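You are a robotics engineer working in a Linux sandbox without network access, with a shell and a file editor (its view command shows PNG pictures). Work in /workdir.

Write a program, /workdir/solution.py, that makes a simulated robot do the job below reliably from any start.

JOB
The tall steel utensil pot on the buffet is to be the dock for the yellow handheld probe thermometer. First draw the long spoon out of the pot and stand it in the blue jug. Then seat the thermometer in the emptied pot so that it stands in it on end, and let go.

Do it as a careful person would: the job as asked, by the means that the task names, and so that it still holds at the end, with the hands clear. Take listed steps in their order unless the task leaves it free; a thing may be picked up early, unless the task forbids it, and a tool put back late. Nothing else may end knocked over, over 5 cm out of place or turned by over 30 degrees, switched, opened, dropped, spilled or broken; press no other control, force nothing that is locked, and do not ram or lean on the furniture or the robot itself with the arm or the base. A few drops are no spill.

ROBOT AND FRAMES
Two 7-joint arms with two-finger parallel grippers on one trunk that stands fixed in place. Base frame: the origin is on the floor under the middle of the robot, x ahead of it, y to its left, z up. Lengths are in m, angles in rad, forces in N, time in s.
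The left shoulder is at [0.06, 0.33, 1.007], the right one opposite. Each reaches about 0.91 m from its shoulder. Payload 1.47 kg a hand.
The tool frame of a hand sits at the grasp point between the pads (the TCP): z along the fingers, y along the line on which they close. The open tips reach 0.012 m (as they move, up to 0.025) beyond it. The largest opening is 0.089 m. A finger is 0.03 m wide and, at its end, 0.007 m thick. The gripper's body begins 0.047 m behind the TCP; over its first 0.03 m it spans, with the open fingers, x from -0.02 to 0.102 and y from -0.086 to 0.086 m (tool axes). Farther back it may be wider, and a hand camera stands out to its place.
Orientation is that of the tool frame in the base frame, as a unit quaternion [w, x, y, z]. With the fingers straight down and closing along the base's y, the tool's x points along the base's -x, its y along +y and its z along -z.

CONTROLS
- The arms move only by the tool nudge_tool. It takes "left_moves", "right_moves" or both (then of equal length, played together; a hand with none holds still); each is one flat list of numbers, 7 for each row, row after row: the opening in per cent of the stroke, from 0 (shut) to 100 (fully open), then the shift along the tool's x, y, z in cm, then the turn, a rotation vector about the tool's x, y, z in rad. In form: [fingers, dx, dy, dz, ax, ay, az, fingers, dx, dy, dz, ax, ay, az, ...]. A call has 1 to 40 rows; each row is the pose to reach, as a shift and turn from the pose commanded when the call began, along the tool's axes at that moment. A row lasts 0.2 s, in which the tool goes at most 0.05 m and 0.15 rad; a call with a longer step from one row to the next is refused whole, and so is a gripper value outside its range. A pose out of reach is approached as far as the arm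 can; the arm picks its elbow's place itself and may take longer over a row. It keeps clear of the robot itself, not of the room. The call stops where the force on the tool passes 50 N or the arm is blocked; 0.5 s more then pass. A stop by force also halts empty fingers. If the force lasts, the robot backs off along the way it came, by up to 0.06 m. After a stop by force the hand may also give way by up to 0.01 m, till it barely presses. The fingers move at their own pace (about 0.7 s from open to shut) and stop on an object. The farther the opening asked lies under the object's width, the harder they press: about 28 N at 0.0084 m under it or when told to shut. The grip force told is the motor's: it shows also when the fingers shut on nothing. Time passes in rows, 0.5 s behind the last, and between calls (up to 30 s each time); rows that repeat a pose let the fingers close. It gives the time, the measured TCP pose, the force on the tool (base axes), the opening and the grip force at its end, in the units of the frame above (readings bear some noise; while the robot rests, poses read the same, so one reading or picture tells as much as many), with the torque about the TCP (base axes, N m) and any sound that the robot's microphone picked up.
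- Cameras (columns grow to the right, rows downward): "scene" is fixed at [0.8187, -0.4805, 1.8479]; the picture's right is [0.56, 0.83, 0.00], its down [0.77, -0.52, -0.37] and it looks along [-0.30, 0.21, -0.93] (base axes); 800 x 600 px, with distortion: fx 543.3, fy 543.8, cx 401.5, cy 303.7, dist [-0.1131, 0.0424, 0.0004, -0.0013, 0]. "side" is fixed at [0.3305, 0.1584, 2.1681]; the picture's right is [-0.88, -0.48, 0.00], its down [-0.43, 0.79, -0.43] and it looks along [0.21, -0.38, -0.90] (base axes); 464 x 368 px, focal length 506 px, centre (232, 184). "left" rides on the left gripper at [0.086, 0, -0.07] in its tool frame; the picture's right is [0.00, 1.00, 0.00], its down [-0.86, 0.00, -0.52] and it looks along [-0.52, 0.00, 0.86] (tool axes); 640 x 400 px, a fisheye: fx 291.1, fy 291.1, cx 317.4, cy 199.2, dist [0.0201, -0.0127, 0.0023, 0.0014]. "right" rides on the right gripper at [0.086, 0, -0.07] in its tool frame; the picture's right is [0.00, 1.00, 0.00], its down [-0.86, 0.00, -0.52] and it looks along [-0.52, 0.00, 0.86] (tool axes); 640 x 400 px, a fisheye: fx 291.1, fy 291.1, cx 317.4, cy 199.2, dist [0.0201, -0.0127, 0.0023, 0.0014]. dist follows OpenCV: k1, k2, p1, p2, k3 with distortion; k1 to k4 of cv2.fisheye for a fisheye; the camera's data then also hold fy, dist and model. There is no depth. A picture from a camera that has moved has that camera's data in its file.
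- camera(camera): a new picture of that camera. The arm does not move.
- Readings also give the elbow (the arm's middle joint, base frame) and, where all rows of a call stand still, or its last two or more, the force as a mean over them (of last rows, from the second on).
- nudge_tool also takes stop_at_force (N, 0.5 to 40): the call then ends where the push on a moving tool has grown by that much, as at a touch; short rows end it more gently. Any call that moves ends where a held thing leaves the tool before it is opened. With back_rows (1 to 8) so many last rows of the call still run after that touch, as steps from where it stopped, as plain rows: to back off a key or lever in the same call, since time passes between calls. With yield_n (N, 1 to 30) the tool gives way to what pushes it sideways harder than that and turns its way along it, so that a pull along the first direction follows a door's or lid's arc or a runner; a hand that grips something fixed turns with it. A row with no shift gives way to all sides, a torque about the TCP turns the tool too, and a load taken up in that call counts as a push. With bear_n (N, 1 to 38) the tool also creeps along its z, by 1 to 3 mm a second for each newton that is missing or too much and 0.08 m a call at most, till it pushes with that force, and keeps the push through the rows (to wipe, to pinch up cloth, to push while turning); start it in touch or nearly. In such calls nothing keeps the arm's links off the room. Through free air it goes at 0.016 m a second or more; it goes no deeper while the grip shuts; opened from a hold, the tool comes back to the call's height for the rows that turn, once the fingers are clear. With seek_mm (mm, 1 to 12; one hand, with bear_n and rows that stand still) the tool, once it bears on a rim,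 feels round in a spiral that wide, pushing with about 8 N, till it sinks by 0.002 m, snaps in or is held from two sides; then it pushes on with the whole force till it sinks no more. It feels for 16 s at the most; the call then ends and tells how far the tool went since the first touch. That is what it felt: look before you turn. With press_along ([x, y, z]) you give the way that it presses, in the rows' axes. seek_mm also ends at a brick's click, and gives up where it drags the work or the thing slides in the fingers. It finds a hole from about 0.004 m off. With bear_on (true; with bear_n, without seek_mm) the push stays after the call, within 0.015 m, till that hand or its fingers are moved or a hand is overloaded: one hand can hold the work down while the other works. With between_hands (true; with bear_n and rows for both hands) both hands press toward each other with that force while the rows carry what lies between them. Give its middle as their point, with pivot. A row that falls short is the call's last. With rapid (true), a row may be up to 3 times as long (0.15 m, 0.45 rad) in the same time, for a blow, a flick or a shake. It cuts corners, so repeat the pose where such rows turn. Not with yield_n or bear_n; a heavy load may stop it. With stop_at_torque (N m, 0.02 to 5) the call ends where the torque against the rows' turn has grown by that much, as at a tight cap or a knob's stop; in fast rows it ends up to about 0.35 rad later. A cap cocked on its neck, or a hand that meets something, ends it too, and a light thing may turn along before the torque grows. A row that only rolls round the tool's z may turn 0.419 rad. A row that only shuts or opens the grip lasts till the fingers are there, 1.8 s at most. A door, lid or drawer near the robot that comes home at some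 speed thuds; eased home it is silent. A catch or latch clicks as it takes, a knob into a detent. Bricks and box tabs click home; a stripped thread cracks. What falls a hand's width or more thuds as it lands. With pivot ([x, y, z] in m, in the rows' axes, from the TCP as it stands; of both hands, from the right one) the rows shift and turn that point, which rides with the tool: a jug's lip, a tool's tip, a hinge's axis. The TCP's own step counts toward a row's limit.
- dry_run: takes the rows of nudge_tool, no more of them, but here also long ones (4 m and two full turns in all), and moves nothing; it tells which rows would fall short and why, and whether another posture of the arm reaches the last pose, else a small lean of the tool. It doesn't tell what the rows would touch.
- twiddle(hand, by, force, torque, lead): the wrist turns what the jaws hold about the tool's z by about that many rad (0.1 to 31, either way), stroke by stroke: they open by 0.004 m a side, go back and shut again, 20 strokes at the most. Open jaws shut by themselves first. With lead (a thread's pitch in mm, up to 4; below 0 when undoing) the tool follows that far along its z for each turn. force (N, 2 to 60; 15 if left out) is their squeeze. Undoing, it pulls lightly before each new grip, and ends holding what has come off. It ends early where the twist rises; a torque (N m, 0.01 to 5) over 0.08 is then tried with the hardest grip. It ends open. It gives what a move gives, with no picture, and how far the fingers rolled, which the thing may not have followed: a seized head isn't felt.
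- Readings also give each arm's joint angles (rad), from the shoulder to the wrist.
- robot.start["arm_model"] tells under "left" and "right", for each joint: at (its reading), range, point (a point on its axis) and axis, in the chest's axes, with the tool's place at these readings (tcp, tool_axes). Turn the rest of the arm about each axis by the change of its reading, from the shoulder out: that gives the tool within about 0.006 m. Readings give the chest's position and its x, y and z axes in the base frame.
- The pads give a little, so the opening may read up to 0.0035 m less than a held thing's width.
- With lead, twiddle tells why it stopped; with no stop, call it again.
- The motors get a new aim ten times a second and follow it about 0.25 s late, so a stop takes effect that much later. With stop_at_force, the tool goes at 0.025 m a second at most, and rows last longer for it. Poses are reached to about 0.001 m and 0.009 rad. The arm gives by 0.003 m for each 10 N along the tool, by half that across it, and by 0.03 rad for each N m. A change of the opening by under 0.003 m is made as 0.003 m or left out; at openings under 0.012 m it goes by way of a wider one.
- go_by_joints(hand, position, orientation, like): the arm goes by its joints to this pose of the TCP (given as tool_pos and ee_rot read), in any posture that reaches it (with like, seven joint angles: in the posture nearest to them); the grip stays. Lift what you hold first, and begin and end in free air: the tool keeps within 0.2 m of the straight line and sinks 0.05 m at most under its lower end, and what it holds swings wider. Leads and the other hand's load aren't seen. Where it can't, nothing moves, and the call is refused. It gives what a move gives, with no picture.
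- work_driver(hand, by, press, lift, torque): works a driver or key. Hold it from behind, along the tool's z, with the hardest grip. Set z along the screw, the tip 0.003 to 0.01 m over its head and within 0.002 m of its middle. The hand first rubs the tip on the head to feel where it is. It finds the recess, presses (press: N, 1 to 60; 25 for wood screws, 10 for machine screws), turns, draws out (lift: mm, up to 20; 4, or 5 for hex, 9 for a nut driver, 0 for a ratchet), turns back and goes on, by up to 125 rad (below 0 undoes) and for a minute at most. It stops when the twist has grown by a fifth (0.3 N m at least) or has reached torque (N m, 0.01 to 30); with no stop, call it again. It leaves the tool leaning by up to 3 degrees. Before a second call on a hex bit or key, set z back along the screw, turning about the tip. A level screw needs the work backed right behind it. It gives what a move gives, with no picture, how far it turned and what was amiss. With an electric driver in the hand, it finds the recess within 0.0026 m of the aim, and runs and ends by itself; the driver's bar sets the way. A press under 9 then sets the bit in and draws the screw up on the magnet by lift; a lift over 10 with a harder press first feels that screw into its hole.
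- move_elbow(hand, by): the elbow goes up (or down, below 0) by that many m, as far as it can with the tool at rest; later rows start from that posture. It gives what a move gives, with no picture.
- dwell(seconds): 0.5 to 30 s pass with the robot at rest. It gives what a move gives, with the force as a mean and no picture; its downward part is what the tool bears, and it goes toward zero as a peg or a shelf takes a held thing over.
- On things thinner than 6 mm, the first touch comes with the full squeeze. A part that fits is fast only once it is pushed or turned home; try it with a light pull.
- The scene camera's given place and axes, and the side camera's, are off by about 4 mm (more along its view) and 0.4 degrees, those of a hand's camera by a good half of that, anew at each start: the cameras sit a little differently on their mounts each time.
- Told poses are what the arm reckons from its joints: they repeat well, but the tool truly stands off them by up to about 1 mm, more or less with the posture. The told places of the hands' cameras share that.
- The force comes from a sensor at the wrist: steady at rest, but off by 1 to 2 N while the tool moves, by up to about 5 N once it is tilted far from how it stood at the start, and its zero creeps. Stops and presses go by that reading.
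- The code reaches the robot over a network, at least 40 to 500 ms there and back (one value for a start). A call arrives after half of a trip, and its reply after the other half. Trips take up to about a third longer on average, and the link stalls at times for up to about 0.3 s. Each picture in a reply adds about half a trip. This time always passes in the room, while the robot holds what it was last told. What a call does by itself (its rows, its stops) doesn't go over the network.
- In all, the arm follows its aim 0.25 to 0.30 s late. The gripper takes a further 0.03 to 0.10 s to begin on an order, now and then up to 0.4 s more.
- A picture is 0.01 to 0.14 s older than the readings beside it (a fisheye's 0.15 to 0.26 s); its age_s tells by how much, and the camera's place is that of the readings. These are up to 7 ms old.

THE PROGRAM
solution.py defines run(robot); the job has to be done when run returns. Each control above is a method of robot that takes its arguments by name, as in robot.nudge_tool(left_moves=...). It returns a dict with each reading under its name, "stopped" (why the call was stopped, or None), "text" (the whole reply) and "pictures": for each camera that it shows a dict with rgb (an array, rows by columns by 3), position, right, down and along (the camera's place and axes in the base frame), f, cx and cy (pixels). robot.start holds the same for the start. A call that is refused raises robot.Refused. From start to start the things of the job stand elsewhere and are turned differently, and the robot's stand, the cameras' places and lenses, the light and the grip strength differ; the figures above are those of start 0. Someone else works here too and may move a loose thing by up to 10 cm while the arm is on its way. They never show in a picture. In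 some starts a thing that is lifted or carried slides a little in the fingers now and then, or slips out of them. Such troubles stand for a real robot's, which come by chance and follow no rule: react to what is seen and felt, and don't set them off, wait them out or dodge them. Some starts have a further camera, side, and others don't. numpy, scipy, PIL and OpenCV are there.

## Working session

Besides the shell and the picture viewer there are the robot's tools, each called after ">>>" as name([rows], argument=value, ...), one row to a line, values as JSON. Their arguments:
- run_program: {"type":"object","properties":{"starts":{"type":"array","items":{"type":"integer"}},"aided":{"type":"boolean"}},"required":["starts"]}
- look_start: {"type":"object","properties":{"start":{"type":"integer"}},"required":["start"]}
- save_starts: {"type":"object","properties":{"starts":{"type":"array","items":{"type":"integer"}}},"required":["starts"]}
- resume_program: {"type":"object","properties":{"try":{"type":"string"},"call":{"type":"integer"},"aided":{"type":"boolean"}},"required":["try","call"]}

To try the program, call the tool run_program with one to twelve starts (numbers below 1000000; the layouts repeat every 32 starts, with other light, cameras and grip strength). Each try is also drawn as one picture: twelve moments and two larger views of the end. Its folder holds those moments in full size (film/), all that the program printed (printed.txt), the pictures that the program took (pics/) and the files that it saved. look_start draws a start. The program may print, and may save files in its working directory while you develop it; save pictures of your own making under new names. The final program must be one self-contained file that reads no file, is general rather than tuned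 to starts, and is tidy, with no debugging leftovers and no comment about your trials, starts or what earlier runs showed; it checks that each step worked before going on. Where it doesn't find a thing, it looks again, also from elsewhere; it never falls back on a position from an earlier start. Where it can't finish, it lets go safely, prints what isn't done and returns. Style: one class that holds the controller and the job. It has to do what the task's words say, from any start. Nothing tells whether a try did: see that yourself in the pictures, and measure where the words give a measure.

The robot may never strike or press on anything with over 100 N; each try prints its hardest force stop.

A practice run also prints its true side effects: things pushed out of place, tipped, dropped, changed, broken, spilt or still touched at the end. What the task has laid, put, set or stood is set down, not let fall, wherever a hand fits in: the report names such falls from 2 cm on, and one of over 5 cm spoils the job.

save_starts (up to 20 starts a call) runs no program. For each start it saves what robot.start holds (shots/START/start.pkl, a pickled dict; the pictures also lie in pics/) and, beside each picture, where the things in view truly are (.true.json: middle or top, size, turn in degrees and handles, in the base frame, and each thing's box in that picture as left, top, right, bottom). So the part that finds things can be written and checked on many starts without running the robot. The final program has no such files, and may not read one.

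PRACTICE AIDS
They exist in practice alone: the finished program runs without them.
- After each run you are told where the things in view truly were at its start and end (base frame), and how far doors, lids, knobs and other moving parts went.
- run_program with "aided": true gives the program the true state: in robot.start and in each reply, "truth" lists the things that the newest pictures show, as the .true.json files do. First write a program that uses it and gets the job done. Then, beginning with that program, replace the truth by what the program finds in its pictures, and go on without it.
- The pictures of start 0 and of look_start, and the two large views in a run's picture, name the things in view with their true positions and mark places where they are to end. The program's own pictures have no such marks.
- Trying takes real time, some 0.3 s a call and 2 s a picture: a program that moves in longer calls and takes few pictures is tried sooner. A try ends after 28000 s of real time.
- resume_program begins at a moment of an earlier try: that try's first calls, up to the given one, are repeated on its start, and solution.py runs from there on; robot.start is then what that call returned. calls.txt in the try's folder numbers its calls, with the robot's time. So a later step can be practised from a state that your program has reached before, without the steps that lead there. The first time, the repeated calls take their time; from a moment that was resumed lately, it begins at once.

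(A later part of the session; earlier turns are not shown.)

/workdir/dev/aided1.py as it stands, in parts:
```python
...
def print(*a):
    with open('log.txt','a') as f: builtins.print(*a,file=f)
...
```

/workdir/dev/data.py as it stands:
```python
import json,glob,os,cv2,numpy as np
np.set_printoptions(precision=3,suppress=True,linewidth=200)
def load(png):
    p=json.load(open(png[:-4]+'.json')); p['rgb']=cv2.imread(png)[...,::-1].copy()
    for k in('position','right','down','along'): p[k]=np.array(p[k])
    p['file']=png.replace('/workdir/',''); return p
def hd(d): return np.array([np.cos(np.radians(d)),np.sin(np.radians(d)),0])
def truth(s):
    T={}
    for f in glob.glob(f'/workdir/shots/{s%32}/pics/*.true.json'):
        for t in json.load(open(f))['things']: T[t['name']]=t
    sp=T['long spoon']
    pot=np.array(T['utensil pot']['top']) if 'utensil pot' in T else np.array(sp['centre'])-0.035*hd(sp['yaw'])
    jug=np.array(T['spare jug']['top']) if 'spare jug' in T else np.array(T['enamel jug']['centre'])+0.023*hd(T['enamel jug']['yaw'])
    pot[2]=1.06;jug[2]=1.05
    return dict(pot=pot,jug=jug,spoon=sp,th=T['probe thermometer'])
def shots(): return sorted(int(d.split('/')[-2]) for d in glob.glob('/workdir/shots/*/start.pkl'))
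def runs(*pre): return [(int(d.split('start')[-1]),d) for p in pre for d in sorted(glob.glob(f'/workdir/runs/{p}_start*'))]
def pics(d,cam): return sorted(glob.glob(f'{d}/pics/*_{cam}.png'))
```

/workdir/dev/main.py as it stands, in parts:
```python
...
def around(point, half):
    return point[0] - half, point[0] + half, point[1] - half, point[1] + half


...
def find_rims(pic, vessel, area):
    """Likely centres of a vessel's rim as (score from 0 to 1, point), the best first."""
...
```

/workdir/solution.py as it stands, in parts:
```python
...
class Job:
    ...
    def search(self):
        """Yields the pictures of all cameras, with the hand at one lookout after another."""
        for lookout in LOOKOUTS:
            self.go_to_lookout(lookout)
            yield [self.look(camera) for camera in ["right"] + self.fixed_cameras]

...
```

```bash
cd /workdir && cat dev/brief.sh dev/drops.sh dev/short.sh; for d in runs/037_*; do echo "== $d: $(cat $d/printed.txt | head -3) slips: $(grep -c 'left the tool' $d/calls.txt)"; done; ls runs/037_start131; head -20 runs/037_start131/calls.txt; cat dev/pic2.py
```

```text
# usage: brief.sh NNN
for d in /workdir/runs/$1_start*; do echo "== $(basename $d)"; grep -h "seat fit\|spoon score\|TROUBLE\|REFUSED\|> shift_\|False\|SOUND\|blocked\|nudge 4.*STOP" $d/log.txt | sed 's/array//g; s/np.float64//g; s/ q \[[^]]*\]//; s/\([0-9]\.[0-9][0-9][0-9]\)[0-9]*/\1/g; s/  */ /g; s/grip .*//' | cut -c1-120; awk '/> meet_rim/{printf "\npush:"} / push /{printf " %s",$3} END{print ""}' $d/log.txt | grep .; grep "camera right" $d/log.txt | tail -1 | cut -c1-200; done
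for d in /workdir/runs/$1_start*; do echo "== $(basename $d)"; awk '/left the tool/{print "slip", $1, $5,$6,$7; w=1} /TROUBLE/&&!/slipped/{print; w=1} /REFUSED/{print} w&&/camera/&&/thermo/{sub(/.*thermometer/,""); print "   now",$0; w=0} /< take_th/{print} /> shift/{print "shift"} /seat fit/{print substr($0,1,42)}' $d/log.txt | cut -c1-100 | tr '\n' ';' | sed 's/TROUBLE dock_thermometer//g; s/< take_thermometer \[\]/take/g; s/  */ /g'; echo; grep "camera right" $d/log.txt | tail -1 | cut -c1-200; done
# usage: short.sh dir from to
awk -v a=$2 -v b=$3 '{ if ($1 ~ /^[0-9]+$/) n=$1; if (n>=a && n<=b) print }' /workdir/runs/$1/log.txt | sed "s/array//g; s/np.float64//g; s/ q \[[^]]*\]//; s/\([0-9]\.[0-9][0-9][0-9][0-9]\)[0-9]*/\1/g; s/  */ /g; s/'long spoon'/S/; s/'probe thermometer'/T/; s/ elb [0-9.]*//" | cut -c1-${4:-190}
== runs/037_start128:  slips: 0
== runs/037_start129:  slips: 0
== runs/037_start130:  slips: 0
== runs/037_start131:  slips: 0
== runs/037_start132:  slips: 0
== runs/037_start133:  slips: 0
== runs/037_start134:  slips: 0
== runs/037_start135:  slips: 0
== runs/037_start136:  slips: 0
== runs/037_start138:  slips: 0
== runs/037_start139:  slips: 0
== runs/037_start140:  slips: 0
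calls.txt
film
film.png
pics
printed.txt
solution.py
1 2.2 s nudge_tool
2 4.2 s nudge_tool
3 8.2 s go_by_joints
4 9.6 s dwell
5 10.0 s camera
6 10.5 s camera
7 11.1 s camera
8 14.1 s go_by_joints
9 15.5 s dwell
10 15.8 s camera
11 18.4 s go_by_joints
12 19.7 s dwell
13 20.1 s camera
14 20.7 s camera
15 21.3 s camera
16 23.5 s go_by_joints
17 24.9 s dwell
18 25.3 s camera
19 27.3 s nudge_tool
20 28.7 s dwell
import sys,glob,re
sys.path.insert(0,'/workdir/dev')
def pic(run,n):
    d='/workdir/runs/'+run
    fs=sorted(glob.glob(d+'/pics/*.png'),key=lambda f:int(f.split('/')[-1].split('_')[0]))
    calls=[int(re.search(r'\d+',l).group()) for l in open(d+'/calls.txt') if 'camera' in l]
    return fs[len(fs)-len(calls):][calls.index(int(n))]
if __name__=='__main__':
    from mont import mont
    fs=[pic(sys.argv[1],n) for n in sys.argv[2:]];print([f.split('/')[-1] for f in fs])
    mont(fs,'/workdir/dev/a.png',3,480)
```

View /workdir/runs/037_start131/film.png

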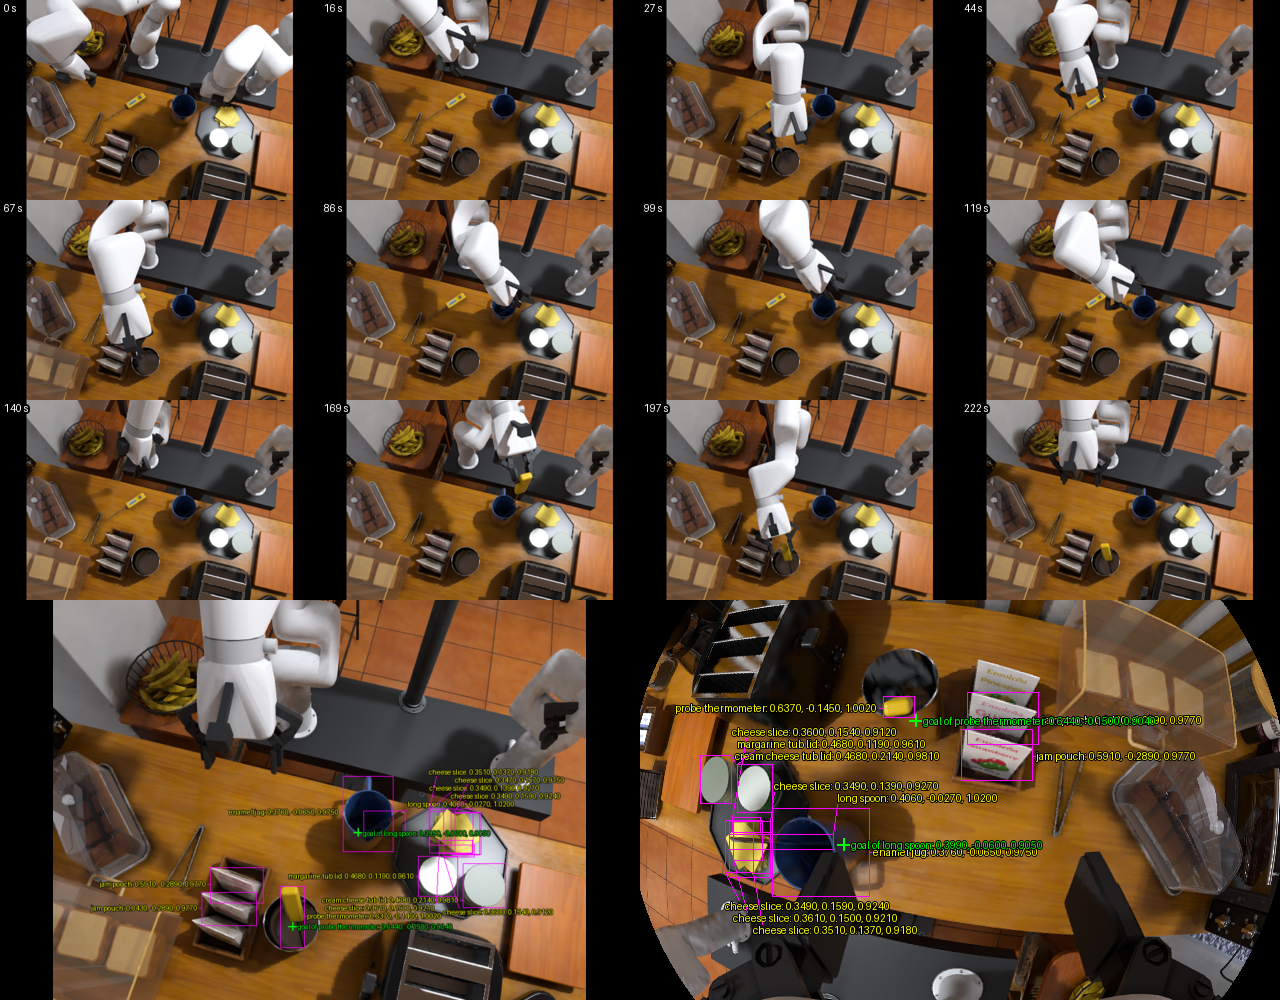

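```bash
cd /workdir && sed -n 95,129p runs/037_start131/calls.txt | tr '\n' ';'; echo; C=$(grep camera runs/037_start131/calls.txt | tail -6 | awk '{print $1}'); echo $C; python3 dev/pic2.py 037_start131 $C
```

```text
95 155.3 s nudge_tool;96 156.6 s nudge_tool;97 160.1 s nudge_tool;98 163.0 s nudge_tool;99 168.9 s nudge_tool;100 170.2 s dwell;101 170.6 s camera;102 175.3 s nudge_tool;103 176.7 s dwell;104 177.1 s camera;105 185.6 s nudge_tool;106 187.0 s dwell;107 187.4 s camera;108 189.5 s nudge_tool;109 192.3 s nudge_tool;110 193.6 s nudge_tool;111 195.1 s nudge_tool;112 197.0 s nudge_tool;113 198.5 s nudge_tool;114 200.1 s nudge_tool;115 202.6 s go_by_joints;116 203.9 s dwell;117 204.3 s camera;118 207.0 s nudge_tool;119 208.4 s dwell;120 208.7 s camera;121 211.0 s nudge_tool;122 212.3 s dwell;123 212.7 s camera;124 214.2 s nudge_tool;125 215.6 s dwell;126 215.9 s camera;127 217.5 s nudge_tool;128 219.0 s nudge_tool;129 221.4 s go_by_joints;
104 107 117 120 123 126
['126_right.png', '130_right.png', '141_right.png', '145_right.png', '148_right.png', '151_right.png']
```

View /workdir/dev/a.png

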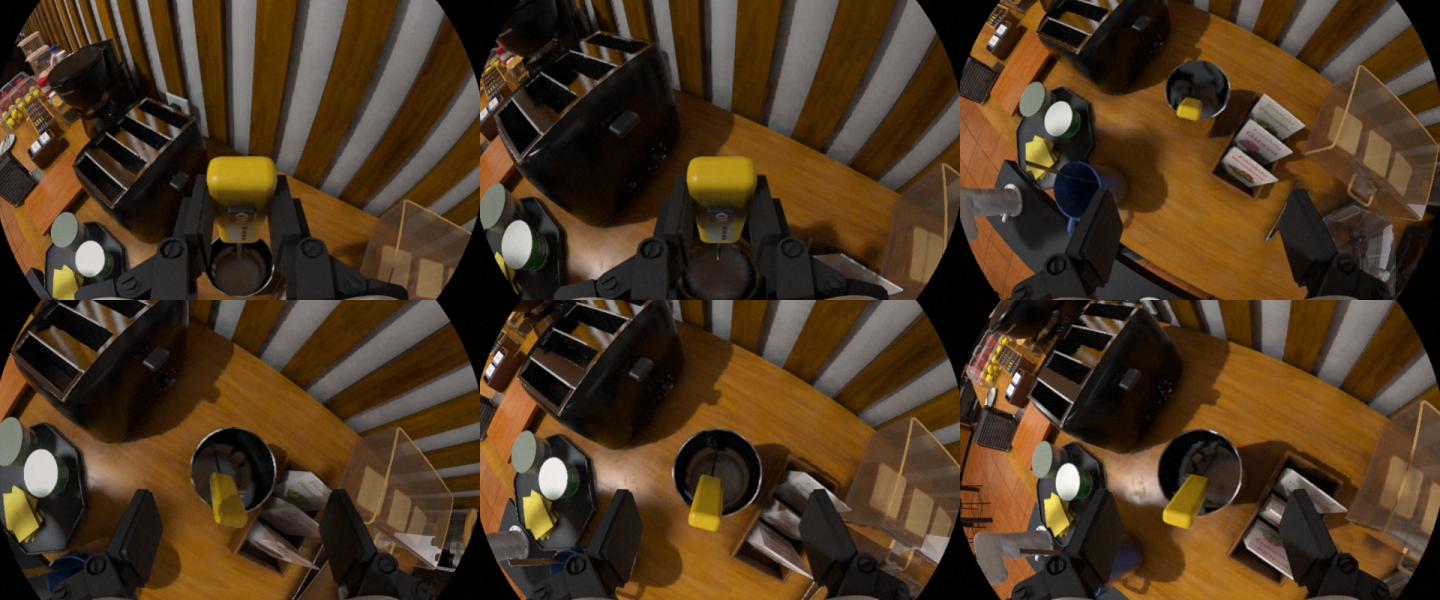

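```bash
cd /workdir && cat dev/build.sh; cat dev/gaps.py; sh dev/build.sh; tail -n +885 solution.py
```

```text
cd /workdir/dev
sed 's/^    best = score.argmax()$/    best = score.argmax(); _log("spoon score", score[best], "next", score[apart(rods[:, -1], rods[best, -1]) > 0.025].max(), "grip", feet[best] + 0.203 * axes[best])/; s/^    return fit.x if/    _log("seat fit", fit.x[:3], fit.x[3] \/ DEG, "from", seat[:3], seat[3] \/ DEG, "res", np.median(abs(fit.fun)))\n&/' main.py | cat - wrap.py > ../solution.py
from data import *; import re,sys,ast
for s,d in runs(*sys.argv[1:]):
    if not os.path.exists(d+'/log.txt'): continue
    L=open(d+'/log.txt').read()
    if "> stand_in ['pot']" not in L: continue
    L=L[L.rindex("> stand_in ['pot']"):]
    try:
        m=re.search(r"< locate \['pot'\] \(array\((\[.*?\])\), (?:np.float64\()?([-\d.]+)",L); c=np.array(ast.literal_eval(m[1])); a=hd(np.degrees(float(m[2]))); l=np.array([-a[1],a[0],0])
        i=L.index('> over_vessel'); pos=lambda t:np.array(ast.literal_eval(re.findall(r" t [\d.]+ (\[.*?\])",t)[-1]))
        th=lambda t:[ast.literal_eval(x) for x in re.findall(r"\('probe thermometer', .*?\)",t)]
        p0=pos(L[:i]); p1=pos(L[:L.index('> release')]); T=th(L[i:]); t0,t1=T[0],T[-1]
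    except Exception as e: print(s,'?'); continue
    pot=truth(s)['pot']
    def rim(t,sh=0):
        ax=-hd(t[2])*np.cos(np.radians(t[3]))+[0,0,np.sin(np.radians(t[3]))]; m=np.array(t[1])+sh; return m+ax*(1.06-m[2])/ax[2]-pot
    r=rim(t0,p1-p0); e=rim(t1)
    print(d.split('/')[-1],'d %.2f cen %+.1f %+.1f step %.1f held %d at rim %.1f %+.1f -> %d at %.1f %+.1f'%(np.hypot(*(pot[:2]-[.06,-.33])),1e3*(c-pot)@a,1e3*(c-pot)@l,1e3*(p1-p0)@a,90-t0[3],1e3*r@a,1e3*r@l,90-t1[3],1e3*e@a,1e3*e@l))
    Job(robot).run()


# ---- development logging (not part of the final program) ----
import time as _time
np.set_printoptions(precision=4, suppress=True, linewidth=220)
def _log(*a):
    with open('log.txt', 'a') as f: print(*a, file=f)
class _Proxy:
    def __init__(s, r): s.r = r; s.start = r.start; s.Refused = r.Refused; s.n = 0
    def __getattr__(s, name):
        def call(**k):
            s.n += 1
            try: l = getattr(s.r, name)(**k)
            except s.r.Refused as e:
                _log(s.n, 'REFUSED', name, e); raise
            if name == 'camera':
                t = l.get('truth') or []
                if isinstance(t, dict): t = t['things']
                _log(s.n, '   camera', k['camera'], [(x['name'], x.get('centre', x.get('top')), x.get('yaw'), x.get('tilt')) for x in t if x['name'] in ('long spoon', 'probe thermometer')])
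            elif name == 'dwell' and k['seconds'] > 1:
                w,x,y,z=l['right_ee_rot']; a=Rotation.from_quat([x,y,z,w]).as_matrix(); _log(s.n, 'push', round(float(-heading(bearing(a[:,1])+np.pi/2) @ l['right_mean force']),2))
            elif name != 'dwell':
                _log(s.n, '  ', name[:5], k.get('stop_at_force', ''), 't', l['time_s'], l['right_tool_pos'], 'q', np.round(l['right_joint angles'], 2).tolist(), 'F', l['right_ft_force'], 'gap', l['right_finger_gap'], l['right_grasp_force'], 'elb', l['right_elbow'][2], ('STOP ' + l['stopped']) if l['stopped'] else '', [('SOUND', v) for kk, v in l.items() if 'sound' in kk or 'heard' in kk] or '')
            return l
        return call
def _trace(owner, name, show=lambda r: r):
    f = owner[name] if isinstance(owner, dict) else getattr(owner, name)
    def g(*a, **k):
        if not isinstance(owner, dict): _log('>', name, [x for x in a if isinstance(x, str)])
        try: r = f(*a, **k)
        except RuntimeError as e:
            if name in ('move_spoon', 'dock_thermometer', 'clear_arms', 'recover'): _log('TROUBLE', name, e); print('trouble:', name, e)
            raise
        if isinstance(owner, dict) or r is not None: _log('<', name, [x for x in a if isinstance(x, str)], show(r))
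        return r
    if isinstance(owner, dict): owner[name] = g
    else: setattr(owner, name, g)
_trace(globals(), 'find_rims', lambda r: [(round(float(s), 2), p[:2]) for s, p in r[:2]])
for _n in ('find_standing_spoon', 'thermometer_stands', 'find_lying_thermometer', 'still_lies', 'roomier_lie'): _trace(globals(), _n)
for _n in ('move_spoon', 'dock_thermometer', 'clear_arms', 'recover', 'draw_spoon', 'take_thermometer', 'shift_thermometer', 'stand_in', 'over_vessel', 'locate', 'touch_down', 'release'): _trace(Job, _n)
_trace(Job, 'survey_thermometer', lambda r: (r[0], 'room', cramp(END_GRIP, *r[0], r[1]), r[1]['edge']))
NEG = False
_ms = Job.move_spoon
def _move_spoon(self):
    if NEG and not self.vessels:
        _log('EMPTY'); find_standing_spoon(self.inspect("jug"), "jug", self.vessels["jug"], 0.3); self.vessels.clear()
    _ms(self)
Job.move_spoon = _move_spoon
def run(robot):
    Job(_Proxy(robot)).run()
```

>>> run_program(starts=[131], aided=true)

```text
start 131: the program ran to its end; ended at 220 s after 129 calls; force stops 0; side effects: none; picture: runs/038_start131/film.png
truly, at the start (base frame, m): long spoon middle [0.62, -0.175, 1.02], turned -134.0 degrees; spare jug top [0.395, -0.062, 0.905], turned 6.0 degrees; probe thermometer middle [0.428, -0.326, 0.909], turned -40.0 degrees; utensil pot top [0.644, -0.15, 0.904], turned -154.0 degrees; enamel jug middle [0.372, -0.064, 0.975], turned 6.0 degrees; margarine tub lid middle [0.468, 0.119, 0.961], turned -66.0 degrees; margarine tub middle [0.468, 0.119, 0.933], turned -66.0 degrees; cheese slice middle [0.349, 0.139, 0.927], turned 66.0 degrees; cream cheese tub lid middle [0.468, 0.214, 0.981], turned -75.0 degrees; cheese slice middle [0.351, 0.137, 0.918], turned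 -12.0 degrees; cheese slice middle [0.361, 0.15, 0.921], turned 14.0 degrees; cheese slice middle [0.349, 0.159, 0.924], turned 40.0 degrees; bread tongs middle [0.556, -0.442, 0.907], turned -5.0 degrees; cheese slice middle [0.353, 0.137, 0.909], turned -90.0 degrees; cheese slice middle [0.36, 0.154, 0.912], turned -64.0 degrees; cheese slice middle [0.347, 0.157, 0.915], turned -38.0 degrees
truly, at the end (base frame, m): long spoon middle [0.406, -0.026, 1.021], turned -104.0 degrees; spare jug top [0.398, -0.06, 0.905], turned 11.0 degrees; probe thermometer middle [0.638, -0.145, 1.002], turned 22.0 degrees; utensil pot top [0.645, -0.149, 0.904], turned -154.0 degrees; thermometer button middle [0.592, -0.161, 1.072], slid to -0.0 (shut 0.0, open 0.003); cream cheese tub lid middle [0.468, 0.214, 0.981], turned -75.0 degrees; jam pouch middle [0.591, -0.289, 0.977], turned -96.0 degrees; cheese slice middle [0.349, 0.159, 0.924], turned 40.0 degrees; cheese slice middle [0.349, 0.139, 0.927], turned 66.0 degrees; cheese slice middle [0.361, 0.15, 0.921], turned 14.0 degrees; margarine tub lid middle [0.468, 0.119, 0.961], turned -66.0 degrees; jam pouch middle [0.643, -0.289, 0.977], turned -96.0 degrees; cheese slice middle [0.347, 0.157, 0.915], turned -38.0 degrees; enamel jug middle [0.376, -0.065, 0.975], turned 11.0 degrees; cheese slice middle [0.351, 0.137, 0.918], turned -12.0 degrees; cheese slice middle [0.36, 0.154, 0.912], turned -64.0 degrees
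truly, parts that move: bread tongs arm turns from 0 (shut) to 14 (open) degrees: -0 at the start, -0 to -0 on the way, -0 at the end; thermometer button slides from 0 (shut) to 3 (open) mm: -0 at the start, -0 to -0 on the way, -0 at the end; toaster cancel button slides from 0 (shut) to 2 (open) mm: -0 at the start, -0 to -0 on the way, -0 at the end; toaster lever slides from 0 (shut) to 76 (open) mm: -0 at the start, -0 to -0 on the way, -0 at the end; toaster browning dial turns from 0 (shut) to 250 (open) degrees: 100 at the start, 100 to 100 on the way, 100 at the end
```

```bash
cd /workdir && cp dev/main.py solution.py; sh dev/short.sh 038_start131 44 64 260; echo ......; sh dev/short.sh 038_start131 96 120 260; cd dev; python3 gaps.py 036 038
```

```text
44 nudge t 67.3 [0.632, -0.1595, 1.2932] F [-0.1, -0.1, -0.3] gap 0.0027 24.9 
> stand_in ['jug']
> locate ['jug']
45 nudge t 69.2 [0.6319, -0.1599, 1.3727] F [-0.6, 0.0, -0.3] gap 0.0027 25.1 
46 nudge t 72.1 [0.5429, -0.26, 1.3729] F [0.3, 0.2, -0.1] gap 0.0027 24.7 
48 camera right [(S, [0.545, -0.253, 1.282], -104.0, 1), (T, [0.428, -0.326, 0.909], -40.0, 0)]
< find_rims ['jug'] [(0.85, ([ 0.3955, -0.06 ]))]
< locate ['jug'] (([ 0.398, -0.06 , 1.05 ]), (1.3371))
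49 nudge t 77.9 [0.3954, -0.0658, 1.2942] F [-0.1, -0.3, 0.1] gap 0.0027 24.8 
50 nudge 4 t 85.3 [0.4048, -0.0313, 1.14] F [0.0, -0.1, 0.1] gap 0.0027 24.6 
> over_vessel []
52 camera right [(S, [0.404, -0.038, 1.05], -103.0, 9), (T, [0.428, -0.326, 0.909], -40.0, 0)]
< over_vessel [] True
53 nudge t 89.1 [0.4076, -0.0183, 1.128] F [0.0, -0.6, 0.3] gap 0.0027 24.5 
> touch_down []
54 nudge 2 t 92.2 [0.4072, -0.0189, 1.1113] F [0.2, -0.2, 0.6] gap 0.0027 25.0 STOP stopped in row 11 (right hand): the force on the tool changed by as much as was asked; the commanded pose now lies on the row's line, as far along as the tool got 
55 nudge 2 t 93.7 [0.4073, -0.0191, 1.1114] F [0.1, -0.1, 0.8] gap 0.0027 25.5 STOP stopped in row 3 (right hand): the force on the tool changed by as much as was asked; the commanded pose now lies on the row's line, as far along as the tool got 
> release []
56 nudge t 95.2 [0.4073, -0.0191, 1.1113] F [0.1, -0.4, 0.3] gap 0.0248 0.1 
57 nudge t 97.1 [0.3965, -0.0641, 1.1643] F [0.2, -0.2, 0.0] gap 0.0248 0.1 
> locate ['jug']
58 nudge t 98.6 [0.3964, -0.0641, 1.2144] F [0.2, -0.1, 0.7] gap 0.0248 0.0 
59 nudge t 100.4 [0.3963, -0.064, 1.2146] F [0.1, -0.2, 0.5] gap 0.0888 0.1 
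60 go_by t 102.7 [0.3611, -0.2154, 1.2647] F [-0.1, -0.1, 0.3] gap 0.0888 0.1 
62 camera right [(S, [0.406, -0.026, 1.021], -104.0, 10), (T, [0.428, -0.326, 0.909], -40.0, 0)]
< find_rims ['jug'] [(0.74, ([ 0.4016, -0.0581]))]
< locate ['jug'] (([ 0.398, -0.06 , 1.05 ]), (1.3371))
63 nudge t 106.3 [0.3543, -0.0907, 1.2054] F [0.2, -0.6, 0.1] gap 0.0888 0.0 
......
96 nudge t 155.7 [0.3629, -0.268, 0.9307] F [0.0, 0.2, 0.0] gap 0.0321 27.4 
< roomier_lie [] (([ 0.4424, -0.284 , 0.9 ]), (5.3357))
97 nudge t 159.9 [0.428, -0.2634, 0.9551] F [0.0, 0.1, -0.6] gap 0.0321 28.2 
< take_thermometer [] True
> stand_in ['pot']
> locate ['pot']
98 nudge t 162.9 [0.428, -0.264, 1.1867] F [0.0, -0.3, -0.5] gap 0.0321 27.5 
99 nudge t 168.6 [0.4051, -0.0442, 1.3594] F [0.2, -0.3, -0.5] gap 0.0321 26.8 
101 camera right [(S, [0.406, -0.026, 1.021], -104.0, 10), (T, [0.424, -0.033, 1.273], 13.0, 90)]
seat fit [-0.1737 0.0027 0.0847] 69.4902 from [-0.1762 0.0003 0.087 ] 70.0679 res 0.5692
< find_rims ['pot'] [(0.58, ([ 0.6469, -0.1528])), (0.22, ([ 0.4991, -0.1317]))]
< locate ['pot'] (([ 0.6449, -0.1522, 1.06 ]), (0.5394))
102 nudge t 174.3 [0.6269, -0.1595, 1.2876] F [-0.1, 0.0, -0.4] gap 0.0321 27.9 
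104 camera right [(S, [0.406, -0.026, 1.021], -104.0, 10), (T, [0.645, -0.149, 1.2], -156.0, 90)]
seat fit [-0.175 0.0027 0.0836] 69.8462 from [-0.1737 0.0027 0.0847] 69.4902 res 0.4434
105 nudge 4 t 183.7 [0.6516, -0.1438, 1.1278] F [0.0, -0.3, -0.6] gap 0.0321 27.8 
> over_vessel []
107 camera right [(S, [0.406, -0.026, 1.021], -104.0, 10), (T, [0.664, -0.136, 1.039], -156.0, 85)]
< over_vessel [] True
108 nudge t 187.6 [0.6624, -0.1394, 1.1165] F [-0.7, -0.6, -0.2] gap 0.0321 27.6 
> touch_down []
109 nudge 2 t 190.2 [0.6631, -0.1389, 1.1029] F [-0.5, -0.6, 0.6] gap 0.0321 26.9 STOP stopped in row 9 (right hand): the force on the tool changed by as much as was asked; the commanded pose now lies on the row's line, as far along as the tool got 
110 nudge 2 t 191.6 [0.6622, -0.1389, 1.1027] F [-0.6, -0.6, 0.6] gap 0.0321 27.7 STOP stopped in row 2 (right hand): the force on the tool changed by as much as was asked; the commanded pose now lies on the row's line, as far along as the tool got 
> release []
111 nudge t 193.2 [0.663, -0.1388, 1.1035] F [-0.5, -0.5, 2.8] gap 0.054 0.2 
112 nudge t 195.2 [0.6085, -0.1715, 1.1307] F [0.1, -0.1, -0.1] gap 0.054 0.1 
> locate ['pot']
113 nudge t 196.6 [0.6082, -0.1715, 1.2152] F [0.3, -0.3, 0.0] gap 0.054 0.1 
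114 nudge t 198.3 [0.6082, -0.1714, 1.2156] F [-0.1, -0.2, -0.1] gap 0.0888 0.1 
115 go_by t 200.7 [0.5072, -0.2345, 1.2747] F [0.0, 0.1, 0.2] gap 0.0888 0.0 
117 camera right [(S, [0.406, -0.026, 1.021], -104.0, 10), (T, [0.638, -0.145, 1.002], 22.0, 117)]
< find_rims ['pot'] [(0.57, ([ 0.6478, -0.1495])), (0.22, ([ 0.615 , -0.0151]))]
< locate ['pot'] (([ 0.6449, -0.1522, 1.06 ]), (0.5394))
118 nudge t 205.1 [0.5929, -0.1439, 1.2051] F [-0.2, -0.3, 0.2] gap 0.0888 0.0 
120 camera right [(S, [0.406, -0.026, 1.021], -104.0, 10), (T, [0.638, -0.145, 1.002], 22.0, 117)]
< find_rims ['pot'] [(0.62, ([ 0.6462, -0.1506]))]
036_start13 d 0.71 cen +3.5 -2.1 step 12.1 held 4 at rim 38.8 -0.3 -> 5 at 39.4 +2.1
036_start26 d 0.80 cen +0.9 +1.9 step 11.9 held 4 at rim 36.7 -0.1 -> 5 at 35.4 +0.8
036_start28 d 0.85 cen -1.6 +1.2 step 12.6 held 4 at rim 33.3 +0.4 -> 5 at 35.4 -0.9
036_start29 d 0.56 cen +1.3 -3.1 step 11.1 held 4 at rim 38.9 -0.8 -> 7 at 37.3 +6.4
036_start42 d 0.68 cen -1.2 -0.1 step 10.7 held 4 at rim 37.4 -1.2 -> 5 at 36.8 -0.6
036_start53 d 0.72 cen +0.5 -1.8 step 12.8 held -5 at rim 32.9 +1.1 -> -5 at 34.5 +1.5
038_start131 d 0.61 cen -0.4 -2.3 step 11.6 held 5 at rim 40.0 +0.0 -> -27 at 26.6 +2.8
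```

```bash
cd /workdir/dev && cat > gaps2.py <<'EOF'
from data import *; import re,sys,ast
for s,d in runs(*sys.argv[1:]):
    if not os.path.exists(d+'/log.txt'): continue
    L=open(d+'/log.txt').read()
    if "> stand_in ['pot']" not in L: continue
    flat=re.findall(r"< take_thermometer \[\] (\w+)",L)
    src=open(d+'/solution.py').read(); rr=re.search(r'stand_in\("pot", rest=([\d.]+) if flat else ([\d.]+)',src)
    if not rr or not flat: continue
    rest=float(rr[1] if flat[-1]=='True' else rr[2])
    L=L[L.rindex("> stand_in ['pot']"):]
    try:
        m=re.search(r"< locate \['pot'\] \(array\((\[.*?\])\), (?:np.float64\()?([-\d.]+)",L); c=np.array(ast.literal_eval(m[1])); a=hd(np.degrees(float(m[2]))); l=np.array([-a[1],a[0],0])
        i=L.index('> over_vessel'); pos=lambda t:np.array(ast.literal_eval(re.findall(r" t [\d.]+ (\[.*?\])",t)[-1]))
        th=lambda t:[ast.literal_eval(x) for x in re.findall(r"\('probe thermometer', .*?\)",t)]
        p0=pos(L[:i]); p1=pos(L[:L.index('> release')]); T=th(L[i:]); t0,t1=T[0],T[-1]
        F=re.findall(r"seat fit \[(.*?)\] ([-\d.]+) from \[(.*?)\] ([-\d.]+)",L)
        f=lambda v,p:np.append(np.array(v.split(),float),np.radians(float(p)))
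        s0=f(*F[0][2:]); s1=f(*F[-1][:2])
    except Exception as e: continue
    pot=truth(s)['pot']
    def rim(t,sh=0):
        ax=-hd(t[2])*np.cos(np.radians(t[3]))+[0,0,np.sin(np.radians(t[3]))]; m=np.array(t[1])+sh; return m+ax*(1.06-m[2])/ax[2]-pot
    r=rim(t0,p1-p0); e=rim(t1)
    pt=lambda s:s[:3]+0.156*np.array([np.sin(s[3]),0,-np.cos(s[3])])
    n=np.array([np.cos(s1[3]),0,np.sin(s1[3])])
    dd=(pt(s1)-pt(s0))@n
    cen=(c-pot)@a; err=r@a-rest
    print(d.split('/')[-1].replace('start',''),flat[-1][0],'cen %+.1f err_fit %+.1f err_init %+.1f dfit %+.1f dpitch %+.1f at %.1f held %d -> %d'%(1e3*cen,1e3*err,1e3*(err+dd),1e3*dd,np.degrees(s1[3]-s0[3]),1e3*r@a,90-t0[3],90-t1[3]))
EOF
python3 gaps2.py 020 021 022 023 024 025 026 027 028 029 030 031 032 033 034 035 036 038
```

```text
024_0 T cen +0.3 err_fit -0.6 err_init +7.0 dfit +7.6 dpitch -7.4 at 34.9 held 5 -> 6
024_12 T cen +2.7 err_fit +2.1 err_init +12.1 dfit +10.0 dpitch -7.8 at 37.6 held 5 -> 8
024_17 T cen -1.7 err_fit -1.6 err_init -0.4 dfit +1.2 dpitch +0.0 at 33.9 held 5 -> 6
024_18 F cen -0.3 err_fit -6.4 err_init -3.0 dfit +3.4 dpitch -0.3 at 24.6 held 0 -> -1
024_40 T cen +2.7 err_fit -1.4 err_init +0.9 dfit +2.3 dpitch -1.2 at 34.1 held 5 -> 6
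024_50 T cen +2.4 err_fit +2.3 err_init +7.0 dfit +4.7 dpitch -1.4 at 37.8 held 4 -> 5
025_65 T cen +0.4 err_fit -0.5 err_init +0.9 dfit +1.3 dpitch -0.9 at 35.0 held 5 -> 5
025_66 T cen +0.2 err_fit -0.4 err_init +0.9 dfit +1.3 dpitch -0.6 at 35.1 held 5 -> 5
025_67 T cen +2.0 err_fit -6.2 err_init +0.3 dfit +6.6 dpitch -0.7 at 29.3 held 5 -> 27
025_68 T cen +0.8 err_fit -0.7 err_init +0.6 dfit +1.2 dpitch +0.1 at 34.8 held 4 -> 4
025_69 T cen -1.6 err_fit -1.2 err_init +1.6 dfit +2.8 dpitch -4.2 at 34.3 held 5 -> 5
025_71 T cen +4.4 err_fit -0.6 err_init +5.4 dfit +5.9 dpitch -1.2 at 34.9 held 5 -> 6
025_74 T cen -1.1 err_fit -1.8 err_init +4.9 dfit +6.8 dpitch -6.7 at 33.7 held 5 -> 5
025_75 T cen -0.6 err_fit +1.2 err_init +0.1 dfit -1.1 dpitch -0.1 at 36.7 held 4 -> 5
025_77 T cen +3.0 err_fit -0.7 err_init +2.4 dfit +3.1 dpitch -0.6 at 34.8 held 5 -> 5
025_78 T cen -2.2 err_fit -1.2 err_init -2.1 dfit -0.9 dpitch +0.1 at 34.3 held 4 -> 4
025_80 T cen -0.6 err_fit -3.1 err_init -0.9 dfit +2.2 dpitch -0.3 at 32.4 held 4 -> 5
025_83 T cen +4.2 err_fit -2.8 err_init +3.0 dfit +5.9 dpitch -0.3 at 32.7 held 4 -> 5
026_100 T cen +0.1 err_fit -1.6 err_init +4.2 dfit +5.8 dpitch -5.4 at 35.4 held 5 -> 6
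026_106 T cen +1.6 err_fit -3.4 err_init +5.2 dfit +8.6 dpitch -4.9 at 33.6 held 6 -> 6
026_113 T cen -0.1 err_fit +0.6 err_init -0.9 dfit -1.5 dpitch -0.6 at 37.6 held 5 -> 5
026_98 T cen -1.5 err_fit -4.5 err_init +1.2 dfit +5.7 dpitch -3.4 at 32.5 held 5 -> 7
028_0 T cen +0.6 err_fit -1.2 err_init +0.5 dfit +1.7 dpitch -0.5 at 35.8 held 4 -> 5
028_18 T cen -0.3 err_fit -4.0 err_init -1.3 dfit +2.7 dpitch +0.5 at 33.0 held 4 -> 5
028_20 T cen +1.4 err_fit -5.9 err_init -8.0 dfit -2.1 dpitch -4.1 at 31.1 held -4 -> -5
028_21 T cen +2.4 err_fit -1.5 err_init +3.4 dfit +4.9 dpitch -2.3 at 35.5 held 5 -> 5
028_25 T cen -0.4 err_fit -0.7 err_init -0.6 dfit +0.0 dpitch -0.6 at 36.3 held 5 -> 5
028_74 T cen -1.2 err_fit -1.0 err_init +2.4 dfit +3.4 dpitch -3.5 at 36.0 held 4 -> 5
030_28 T cen -2.1 err_fit -9.0 err_init -8.2 dfit +0.9 dpitch +2.5 at 28.0 held 7 -> 28
030_29 T cen +1.7 err_fit +0.1 err_init -0.2 dfit -0.3 dpitch -0.4 at 37.1 held 4 -> 7
035_13 T cen +3.6 err_fit -0.4 err_init +2.9 dfit +3.2 dpitch -0.6 at 36.6 held 5 -> 6
035_26 T cen +0.8 err_fit +12.8 err_init +25.2 dfit +12.4 dpitch -10.7 at 49.8 held -3 -> -28
035_28 T cen -1.7 err_fit -6.1 err_init -5.8 dfit +0.3 dpitch +3.1 at 30.9 held 7 -> 28
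035_6 T cen +0.9 err_fit -3.5 err_init -0.1 dfit +3.4 dpitch -0.1 at 33.5 held 4 -> 4
035_61 T cen -0.7 err_fit -2.6 err_init +9.6 dfit +12.2 dpitch -10.2 at 34.4 held 5 -> 5
035_92 T cen -1.8 err_fit -4.7 err_init -4.4 dfit +0.2 dpitch -2.6 at 32.3 held 5 -> 5
036_13 T cen +3.5 err_fit +0.8 err_init +3.6 dfit +2.8 dpitch +0.4 at 38.8 held 4 -> 5
036_26 T cen +0.9 err_fit -1.3 err_init +3.1 dfit +4.4 dpitch -1.7 at 36.7 held 4 -> 5
036_28 T cen -1.6 err_fit -4.7 err_init -1.3 dfit +3.4 dpitch +0.8 at 33.3 held 4 -> 5
036_29 T cen +1.3 err_fit +0.9 err_init -0.3 dfit -1.2 dpitch +0.4 at 38.9 held 4 -> 7
036_42 T cen -1.2 err_fit -0.6 err_init +5.7 dfit +6.3 dpitch -6.1 at 37.4 held 4 -> 5
036_53 T cen +0.5 err_fit -5.1 err_init -3.9 dfit +1.2 dpitch -6.8 at 32.9 held -5 -> -5
038_131 T cen -0.4 err_fit +2.0 err_init -1.4 dfit -3.4 dpitch -0.2 at 40.0 held 5 -> -27
```

```bash
cd /workdir && for f in $(grep -l " push " runs/*/log.txt); do echo -n "$f: "; awk '/> meet_rim/{printf " |"} / push /{printf " %s",$3} END{print ""}' $f; done; f=$(grep -l " push " runs/*/log.txt | tail -1); grep -n -A22 "def meet_rim" $(dirname $f)/solution.py
```

```text
runs/017_start11/log.txt:  | 1.53 1.56 1.62 1.9 | 1.46 1.48 1.5 1.33 1.3 2.12
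runs/017_start12/log.txt:  | 0.06 0.49 | 0.6 0.61 0.7 0.5 0.38 0.74 0.43 0.82
runs/017_start14/log.txt:  | 0.24 0.17 0.29 0.37 0.28 0.4 0.54 1.1 | 0.52 0.47 0.42 0.47 0.44 0.45 0.91
runs/017_start15/log.txt:  | 0.59 0.73 0.72 0.58 0.51 0.79 0.74 0.78 0.75 1.25 | -0.25 -0.31 -0.23 -0.21 0.06 0.17
runs/017_start35/log.txt:  | -0.25 -0.19 -0.19 -0.57 -0.05 -0.5 -0.07 | 1.07 0.94 0.85 0.84 1.6
runs/017_start38/log.txt:  | -0.2 -0.09 -0.2 -0.17 -0.1 0.0 -0.07 -0.2 -0.18 0.72 | -0.56 -0.36 -0.58 -0.23
runs/017_start48/log.txt:  | 0.23 0.33 0.03 -0.12 0.13 -0.12 -0.04 0.03 0.36 | 0.37 -0.24 0.24 0.99
524:    def meet_rim(self, ahead, slope):
525-        """Feels for the far rim with the standing thing and sets it down just short of it.
526-
527-        Its foot would skid if it were let go pressing on the rim, or had to fall onto it.
528-        """
529-        point, axes = self.pose()
530-        step, pushes = 0.0015 * ahead, []
531-        while len(pushes) < 12 and (len(pushes) < 2 or pushes[-1] < np.median(pushes[-4:-1]) + 0.3):
532-            point = point + step
533-            self.move(point + step + 0.012 * slope, axes, step=0.004)
534-            self.command("dwell", seconds=1.5)
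535-            pushes.append(-ahead @ self.state["right_mean force"])
536-        self.move(point + 0.008 * slope, axes, step=0.004)
537-        self.touch_down(point - 0.015 * slope, axes)
538-
539-    def holding(self, foot, azimuth, lean=0.0):
540-        """The pose that puts the held thing's foot here, with its top leaning toward the azimuth."""
541-        axes = frame(azimuth, self.load[1] - lean)
542-        return foot - axes @ self.load[0], axes
543-
544-    def grasp(self, foot, axis, thinnest, thickest):
545-        """Shuts the fingers on a thing and notes how it sits in them."""
546-        opening = self.opening
```

```bash
cd /workdir/dev && cat data.py | head -40; cat > track.py <<'EOF'
# usage: track.py RUNDIR vessel x y : rim centre in each hand picture
import sys,glob,json,re,numpy as np
from PIL import Image
import main as M
d='/workdir/runs/'+sys.argv[1]; v=sys.argv[2]; c=np.array([float(sys.argv[3]),float(sys.argv[4])])
fs=sorted(glob.glob(d+'/pics/*.png'),key=lambda f:int(f.split('/')[-1].split('_')[0]))
calls=[int(re.search(r'\d+',l).group()) for l in open(d+'/calls.txt') if 'camera' in l]
for n,f in zip(calls,fs[len(fs)-len(calls):]):
    if 'right' not in f: continue
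    p=json.load(open(f[:-4]+'.json')); p['rgb']=np.array(Image.open(f).convert('RGB')); p['position']=np.array(p['position'])
    r=M.find_rims(p,v,M.around(c,0.09))
    if r and r[0][0]>0.4: print(n,np.round(1e3*(r[0][1][:2]-c)),end='; ')
print()
EOF
python3 track.py 037_start135 pot 0.766 -0.16; python3 track.py 037_start129 pot 0.821 -0.276
```

```text
import json,glob,os,cv2,numpy as np
np.set_printoptions(precision=3,suppress=True,linewidth=200)
def load(png):
    p=json.load(open(png[:-4]+'.json')); p['rgb']=cv2.imread(png)[...,::-1].copy()
    for k in('position','right','down','along'): p[k]=np.array(p[k])
    p['file']=png.replace('/workdir/',''); return p
def hd(d): return np.array([np.cos(np.radians(d)),np.sin(np.radians(d)),0])
def truth(s):
    T={}
    for f in glob.glob(f'/workdir/shots/{s%32}/pics/*.true.json'):
        for t in json.load(open(f))['things']: T[t['name']]=t
    sp=T['long spoon']
    pot=np.array(T['utensil pot']['top']) if 'utensil pot' in T else np.array(sp['centre'])-0.035*hd(sp['yaw'])
    jug=np.array(T['spare jug']['top']) if 'spare jug' in T else np.array(T['enamel jug']['centre'])+0.023*hd(T['enamel jug']['yaw'])
    pot[2]=1.06;jug[2]=1.05
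    return dict(pot=pot,jug=jug,spoon=sp,th=T['probe thermometer'])
def shots(): return sorted(int(d.split('/')[-2]) for d in glob.glob('/workdir/shots/*/start.pkl'))
def runs(*pre): return [(int(d.split('start')[-1]),d) for p in pre for d in sorted(glob.glob(f'/workdir/runs/{p}_start*'))]
def pics(d,cam): return sorted(glob.glob(f'{d}/pics/*_{cam}.png'))
18 [4. 4.]; 21 [2. 2.]; 24 [2. 1.]; 27 [2. 0.]; 30 [4. 3.]; 33 [5. 3.]; 36 [4. 3.]; 40 [0. 1.]; 48 [10.  9.]; 52 [6. 3.]; 65 [8. 3.]; 68 [6. 4.]; 71 [6. 3.]; 101 [4. 5.]; 104 [-0. -1.]; 117 [ 4. 11.]; 120 [ 2. 10.]; 123 [3. 9.]; 126 [3. 8.]; 
10 [ 9. -1.]; 18 [ 3. -1.]; 21 [ 2. -0.]; 24 [ 3. -1.]; 27 [ 2. -2.]; 30 [ 3. -1.]; 33 [ 4. -1.]; 36 [4. 1.]; 40 [ 4. -2.]; 48 [5. 2.]; 62 [10.  1.]; 65 [ 9. -3.]; 68 [ 8. -0.]; 125 [2. 2.]; 128 [-0. -2.]; 141 [ 9. -2.]; 144 [ 9. -2.]; 147 [10. -2.]; 150 [10. -3.]; 
```

```bash
cd /workdir && sh dev/build.sh
```

```text
(no output)
```

>>> run_program(starts=[135,129], aided=true)

```text
start 135: the program ran to its end; ended at 236 s after 160 calls; force stops 0; side effects: none; picture: runs/039_start135/film.png
truly, at the start (base frame, m): long spoon middle [0.76, -0.126, 1.02], turned 99.0 degrees; spare jug top [0.568, -0.185, 0.905], turned 6.0 degrees; probe thermometer middle [0.45, -0.37, 0.909], turned 10.0 degrees; utensil pot top [0.766, -0.16, 0.904], turned 79.0 degrees; napkin wad middle [0.434, 0.506, 0.983], turned -90.0 degrees; napkin wad middle [0.434, 0.523, 0.98], turned -90.0 degrees; napkin wad middle [0.434, 0.54, 0.977], turned -90.0 degrees; napkin wad middle [0.434, 0.558, 0.974], turned -90.0 degrees; napkin holder middle [0.434, 0.532, 0.97], turned -90.0 degrees; thermometer button middle [0.366, -0.386, 0.921], slid to -0.0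 (shut 0.0, open 0.003); enamel jug middle [0.545, -0.188, 0.975], turned 6.0 degrees; sugar sachet middle [0.579, 0.551, 0.972], turned -89.0 degrees; sugar sachet middle [0.579, 0.551, 0.967], turned -90.0 degrees; sugar sachet middle [0.579, 0.551, 0.962], turned -89.0 degrees; sugar sachet middle [0.579, 0.551, 0.957], turned -89.0 degrees; serving board middle [0.553, 0.34, 0.92], turned -90.0 degrees
truly, at the end (base frame, m): long spoon middle [0.597, -0.166, 1.02], turned 30.0 degrees; spare jug top [0.568, -0.185, 0.905], turned 6.0 degrees; probe thermometer middle [0.787, -0.126, 1.013], turned -116.0 degrees; utensil pot top [0.767, -0.151, 0.904], turned 71.0 degrees; napkin wad middle [0.434, 0.506, 0.983], turned -90.0 degrees; napkin wad middle [0.434, 0.523, 0.98], turned -90.0 degrees; enamel jug middle [0.545, -0.188, 0.975], turned 6.0 degrees; napkin wad middle [0.434, 0.54, 0.977], turned -90.0 degrees; napkin wad middle [0.434, 0.558, 0.974], turned -90.0 degrees; napkin holder middle [0.434, 0.532, 0.97], turned -90.0 degrees; jam pouch middle [0.641, -0.339, 0.977], turned -96.0 degrees; thermometer button middle [0.784, -0.128, 1.099], slid to -0.0 (shut 0.0, open 0.003); jam pouch middle [0.693, -0.339, 0.977], turned -96.0 degrees; sugar sachet middle [0.579, 0.551, 0.972], turned -89.0 degrees; sugar sachet middle [0.579, 0.551, 0.967], turned -90.0 degrees
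truly, parts that move: thermometer button slides from 0 (shut) to 3 (open) mm: -0 at the start, -0 to -0 on the way, -0 at the end; toaster cancel button slides from 0 (shut) to 2 (open) mm: -0 at the start, -0 to -0 on the way, -0 at the end; toaster lever slides from 0 (shut) to 76 (open) mm: -0 at the start, -0 to -0 on the way, -0 at the end; toaster browning dial turns from 0 (shut) to 250 (open) degrees: 100 at the start, 100 to 100 on the way, 100 at the end; bread tongs arm turns from 0 (shut) to 14 (open) degrees: -0 at the start, -0 to -0 on the way, -0 at the end; toaster oven temperature dial turns from 0 (shut) to 270 (open) degrees: 0 at the start, 0 to 0 on the way, 0 at the end
trouble: dock_thermometer the fingers missed their grip

start 129: the program ran to its end; ended at 248 s after 153 calls; force stops 0; side effects: none; picture: runs/039_start129/film.png
truly, at the start (base frame, m): long spoon middle [0.806, -0.244, 1.02], turned 115.0 degrees; spare jug top [0.504, -0.021, 0.905], turned 20.0 degrees; probe thermometer middle [0.335, -0.378, 0.909], turned 97.0 degrees; utensil pot top [0.821, -0.276, 0.904], turned 95.0 degrees; enamel jug middle [0.483, -0.029, 0.975], turned 20.0 degrees; cheese slice middle [0.349, 0.189, 0.927], turned 66.0 degrees; margarine tub lid middle [0.468, 0.169, 0.961], turned -66.0 degrees; cheese slice middle [0.351, 0.187, 0.918], turned -12.0 degrees; cheese slice middle [0.361, 0.2, 0.921], turned 14.0 degrees; cheese slice middle [0.349, 0.209, 0.924], turned 40.0 degrees; cheese slice middle [0.353, 0.187, 0.909], turned -90.0 degrees; cheese slice middle [0.347, 0.207, 0.915], turned -38.0 degrees; cheese slice middle [0.36, 0.204, 0.912], turned -64.0 degrees; margarine tub middle [0.468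, 0.169, 0.933], turned -66.0 degrees; cheese platter middle [0.408, 0.204, 0.908], turned -90.0 degrees; cream cheese tub lid middle [0.468, 0.264, 0.981], turned -75.0 degrees
truly, at the end (base frame, m): long spoon middle [0.526, 0.009, 1.02], turned 171.0 degrees; spare jug top [0.504, -0.021, 0.905], turned 20.0 degrees; probe thermometer middle [0.819, -0.276, 1.002], turned 24.0 degrees; utensil pot top [0.822, -0.276, 0.904], turned 95.0 degrees; cream cheese tub lid middle [0.468, 0.264, 0.981], turned -75.0 degrees; jam pouch middle [0.591, -0.238, 0.977], turned -96.0 degrees; cheese slice middle [0.349, 0.189, 0.927], turned 66.0 degrees; cheese slice middle [0.349, 0.209, 0.924], turned 40.0 degrees; margarine tub lid middle [0.468, 0.169, 0.961], turned -66.0 degrees; cheese slice middle [0.361, 0.2, 0.921], turned 14.0 degrees; cheese slice middle [0.351, 0.187, 0.918], turned -12.0 degrees; cheese slice middle [0.347, 0.207, 0.915], turned -38.0 degrees; jam pouch middle [0.643, -0.238, 0.977], turned -96.0 degrees; cheese slice middle [0.36, 0.204, 0.912], turned -64.0 degrees; thermometer button middle [0.774, -0.296, 1.072], slid to -0.0 (shut 0.0, open 0.003); cheese slice middle [0.353, 0.187, 0.909], turned -90.0 degrees
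truly, parts that move: thermometer button slides from 0 (shut) to 3 (open) mm: -0 at the start, -0 to -0 on the way, -0 at the end; bread box lid turns from 0 (shut) to 88 (open) degrees: -0 at the start, -0 to -0 on the way, -0 at the end; bread tongs arm turns from 0 (shut) to 14 (open) degrees: -0 at the start, -0 to -0 on the way, -0 at the end; toaster lever slides from 0 (shut) to 76 (open) mm: -0 at the start, -0 to -0 on the way, -0 at the end; toaster browning dial turns from 0 (shut) to 250 (open) degrees: 100 at the start, 100 to 100 on the way, 100 at the end; toaster cancel button slides from 0 (shut) to 2 (open) mm: -0 at the start, -0 to -0 on the way, -0 at the end; toaster oven temperature dial turns from 0 (shut) to 270 (open) degrees: -0 at the start, -0 to -0 on the way, -0 at the end; toaster oven timer dial turns from 0 (shut) to 270 (open) degrees: -0 at the start, -0 to -0 on the way, -0 at the end
trouble: dock_thermometer the thermometer is no longer where it was seen
```

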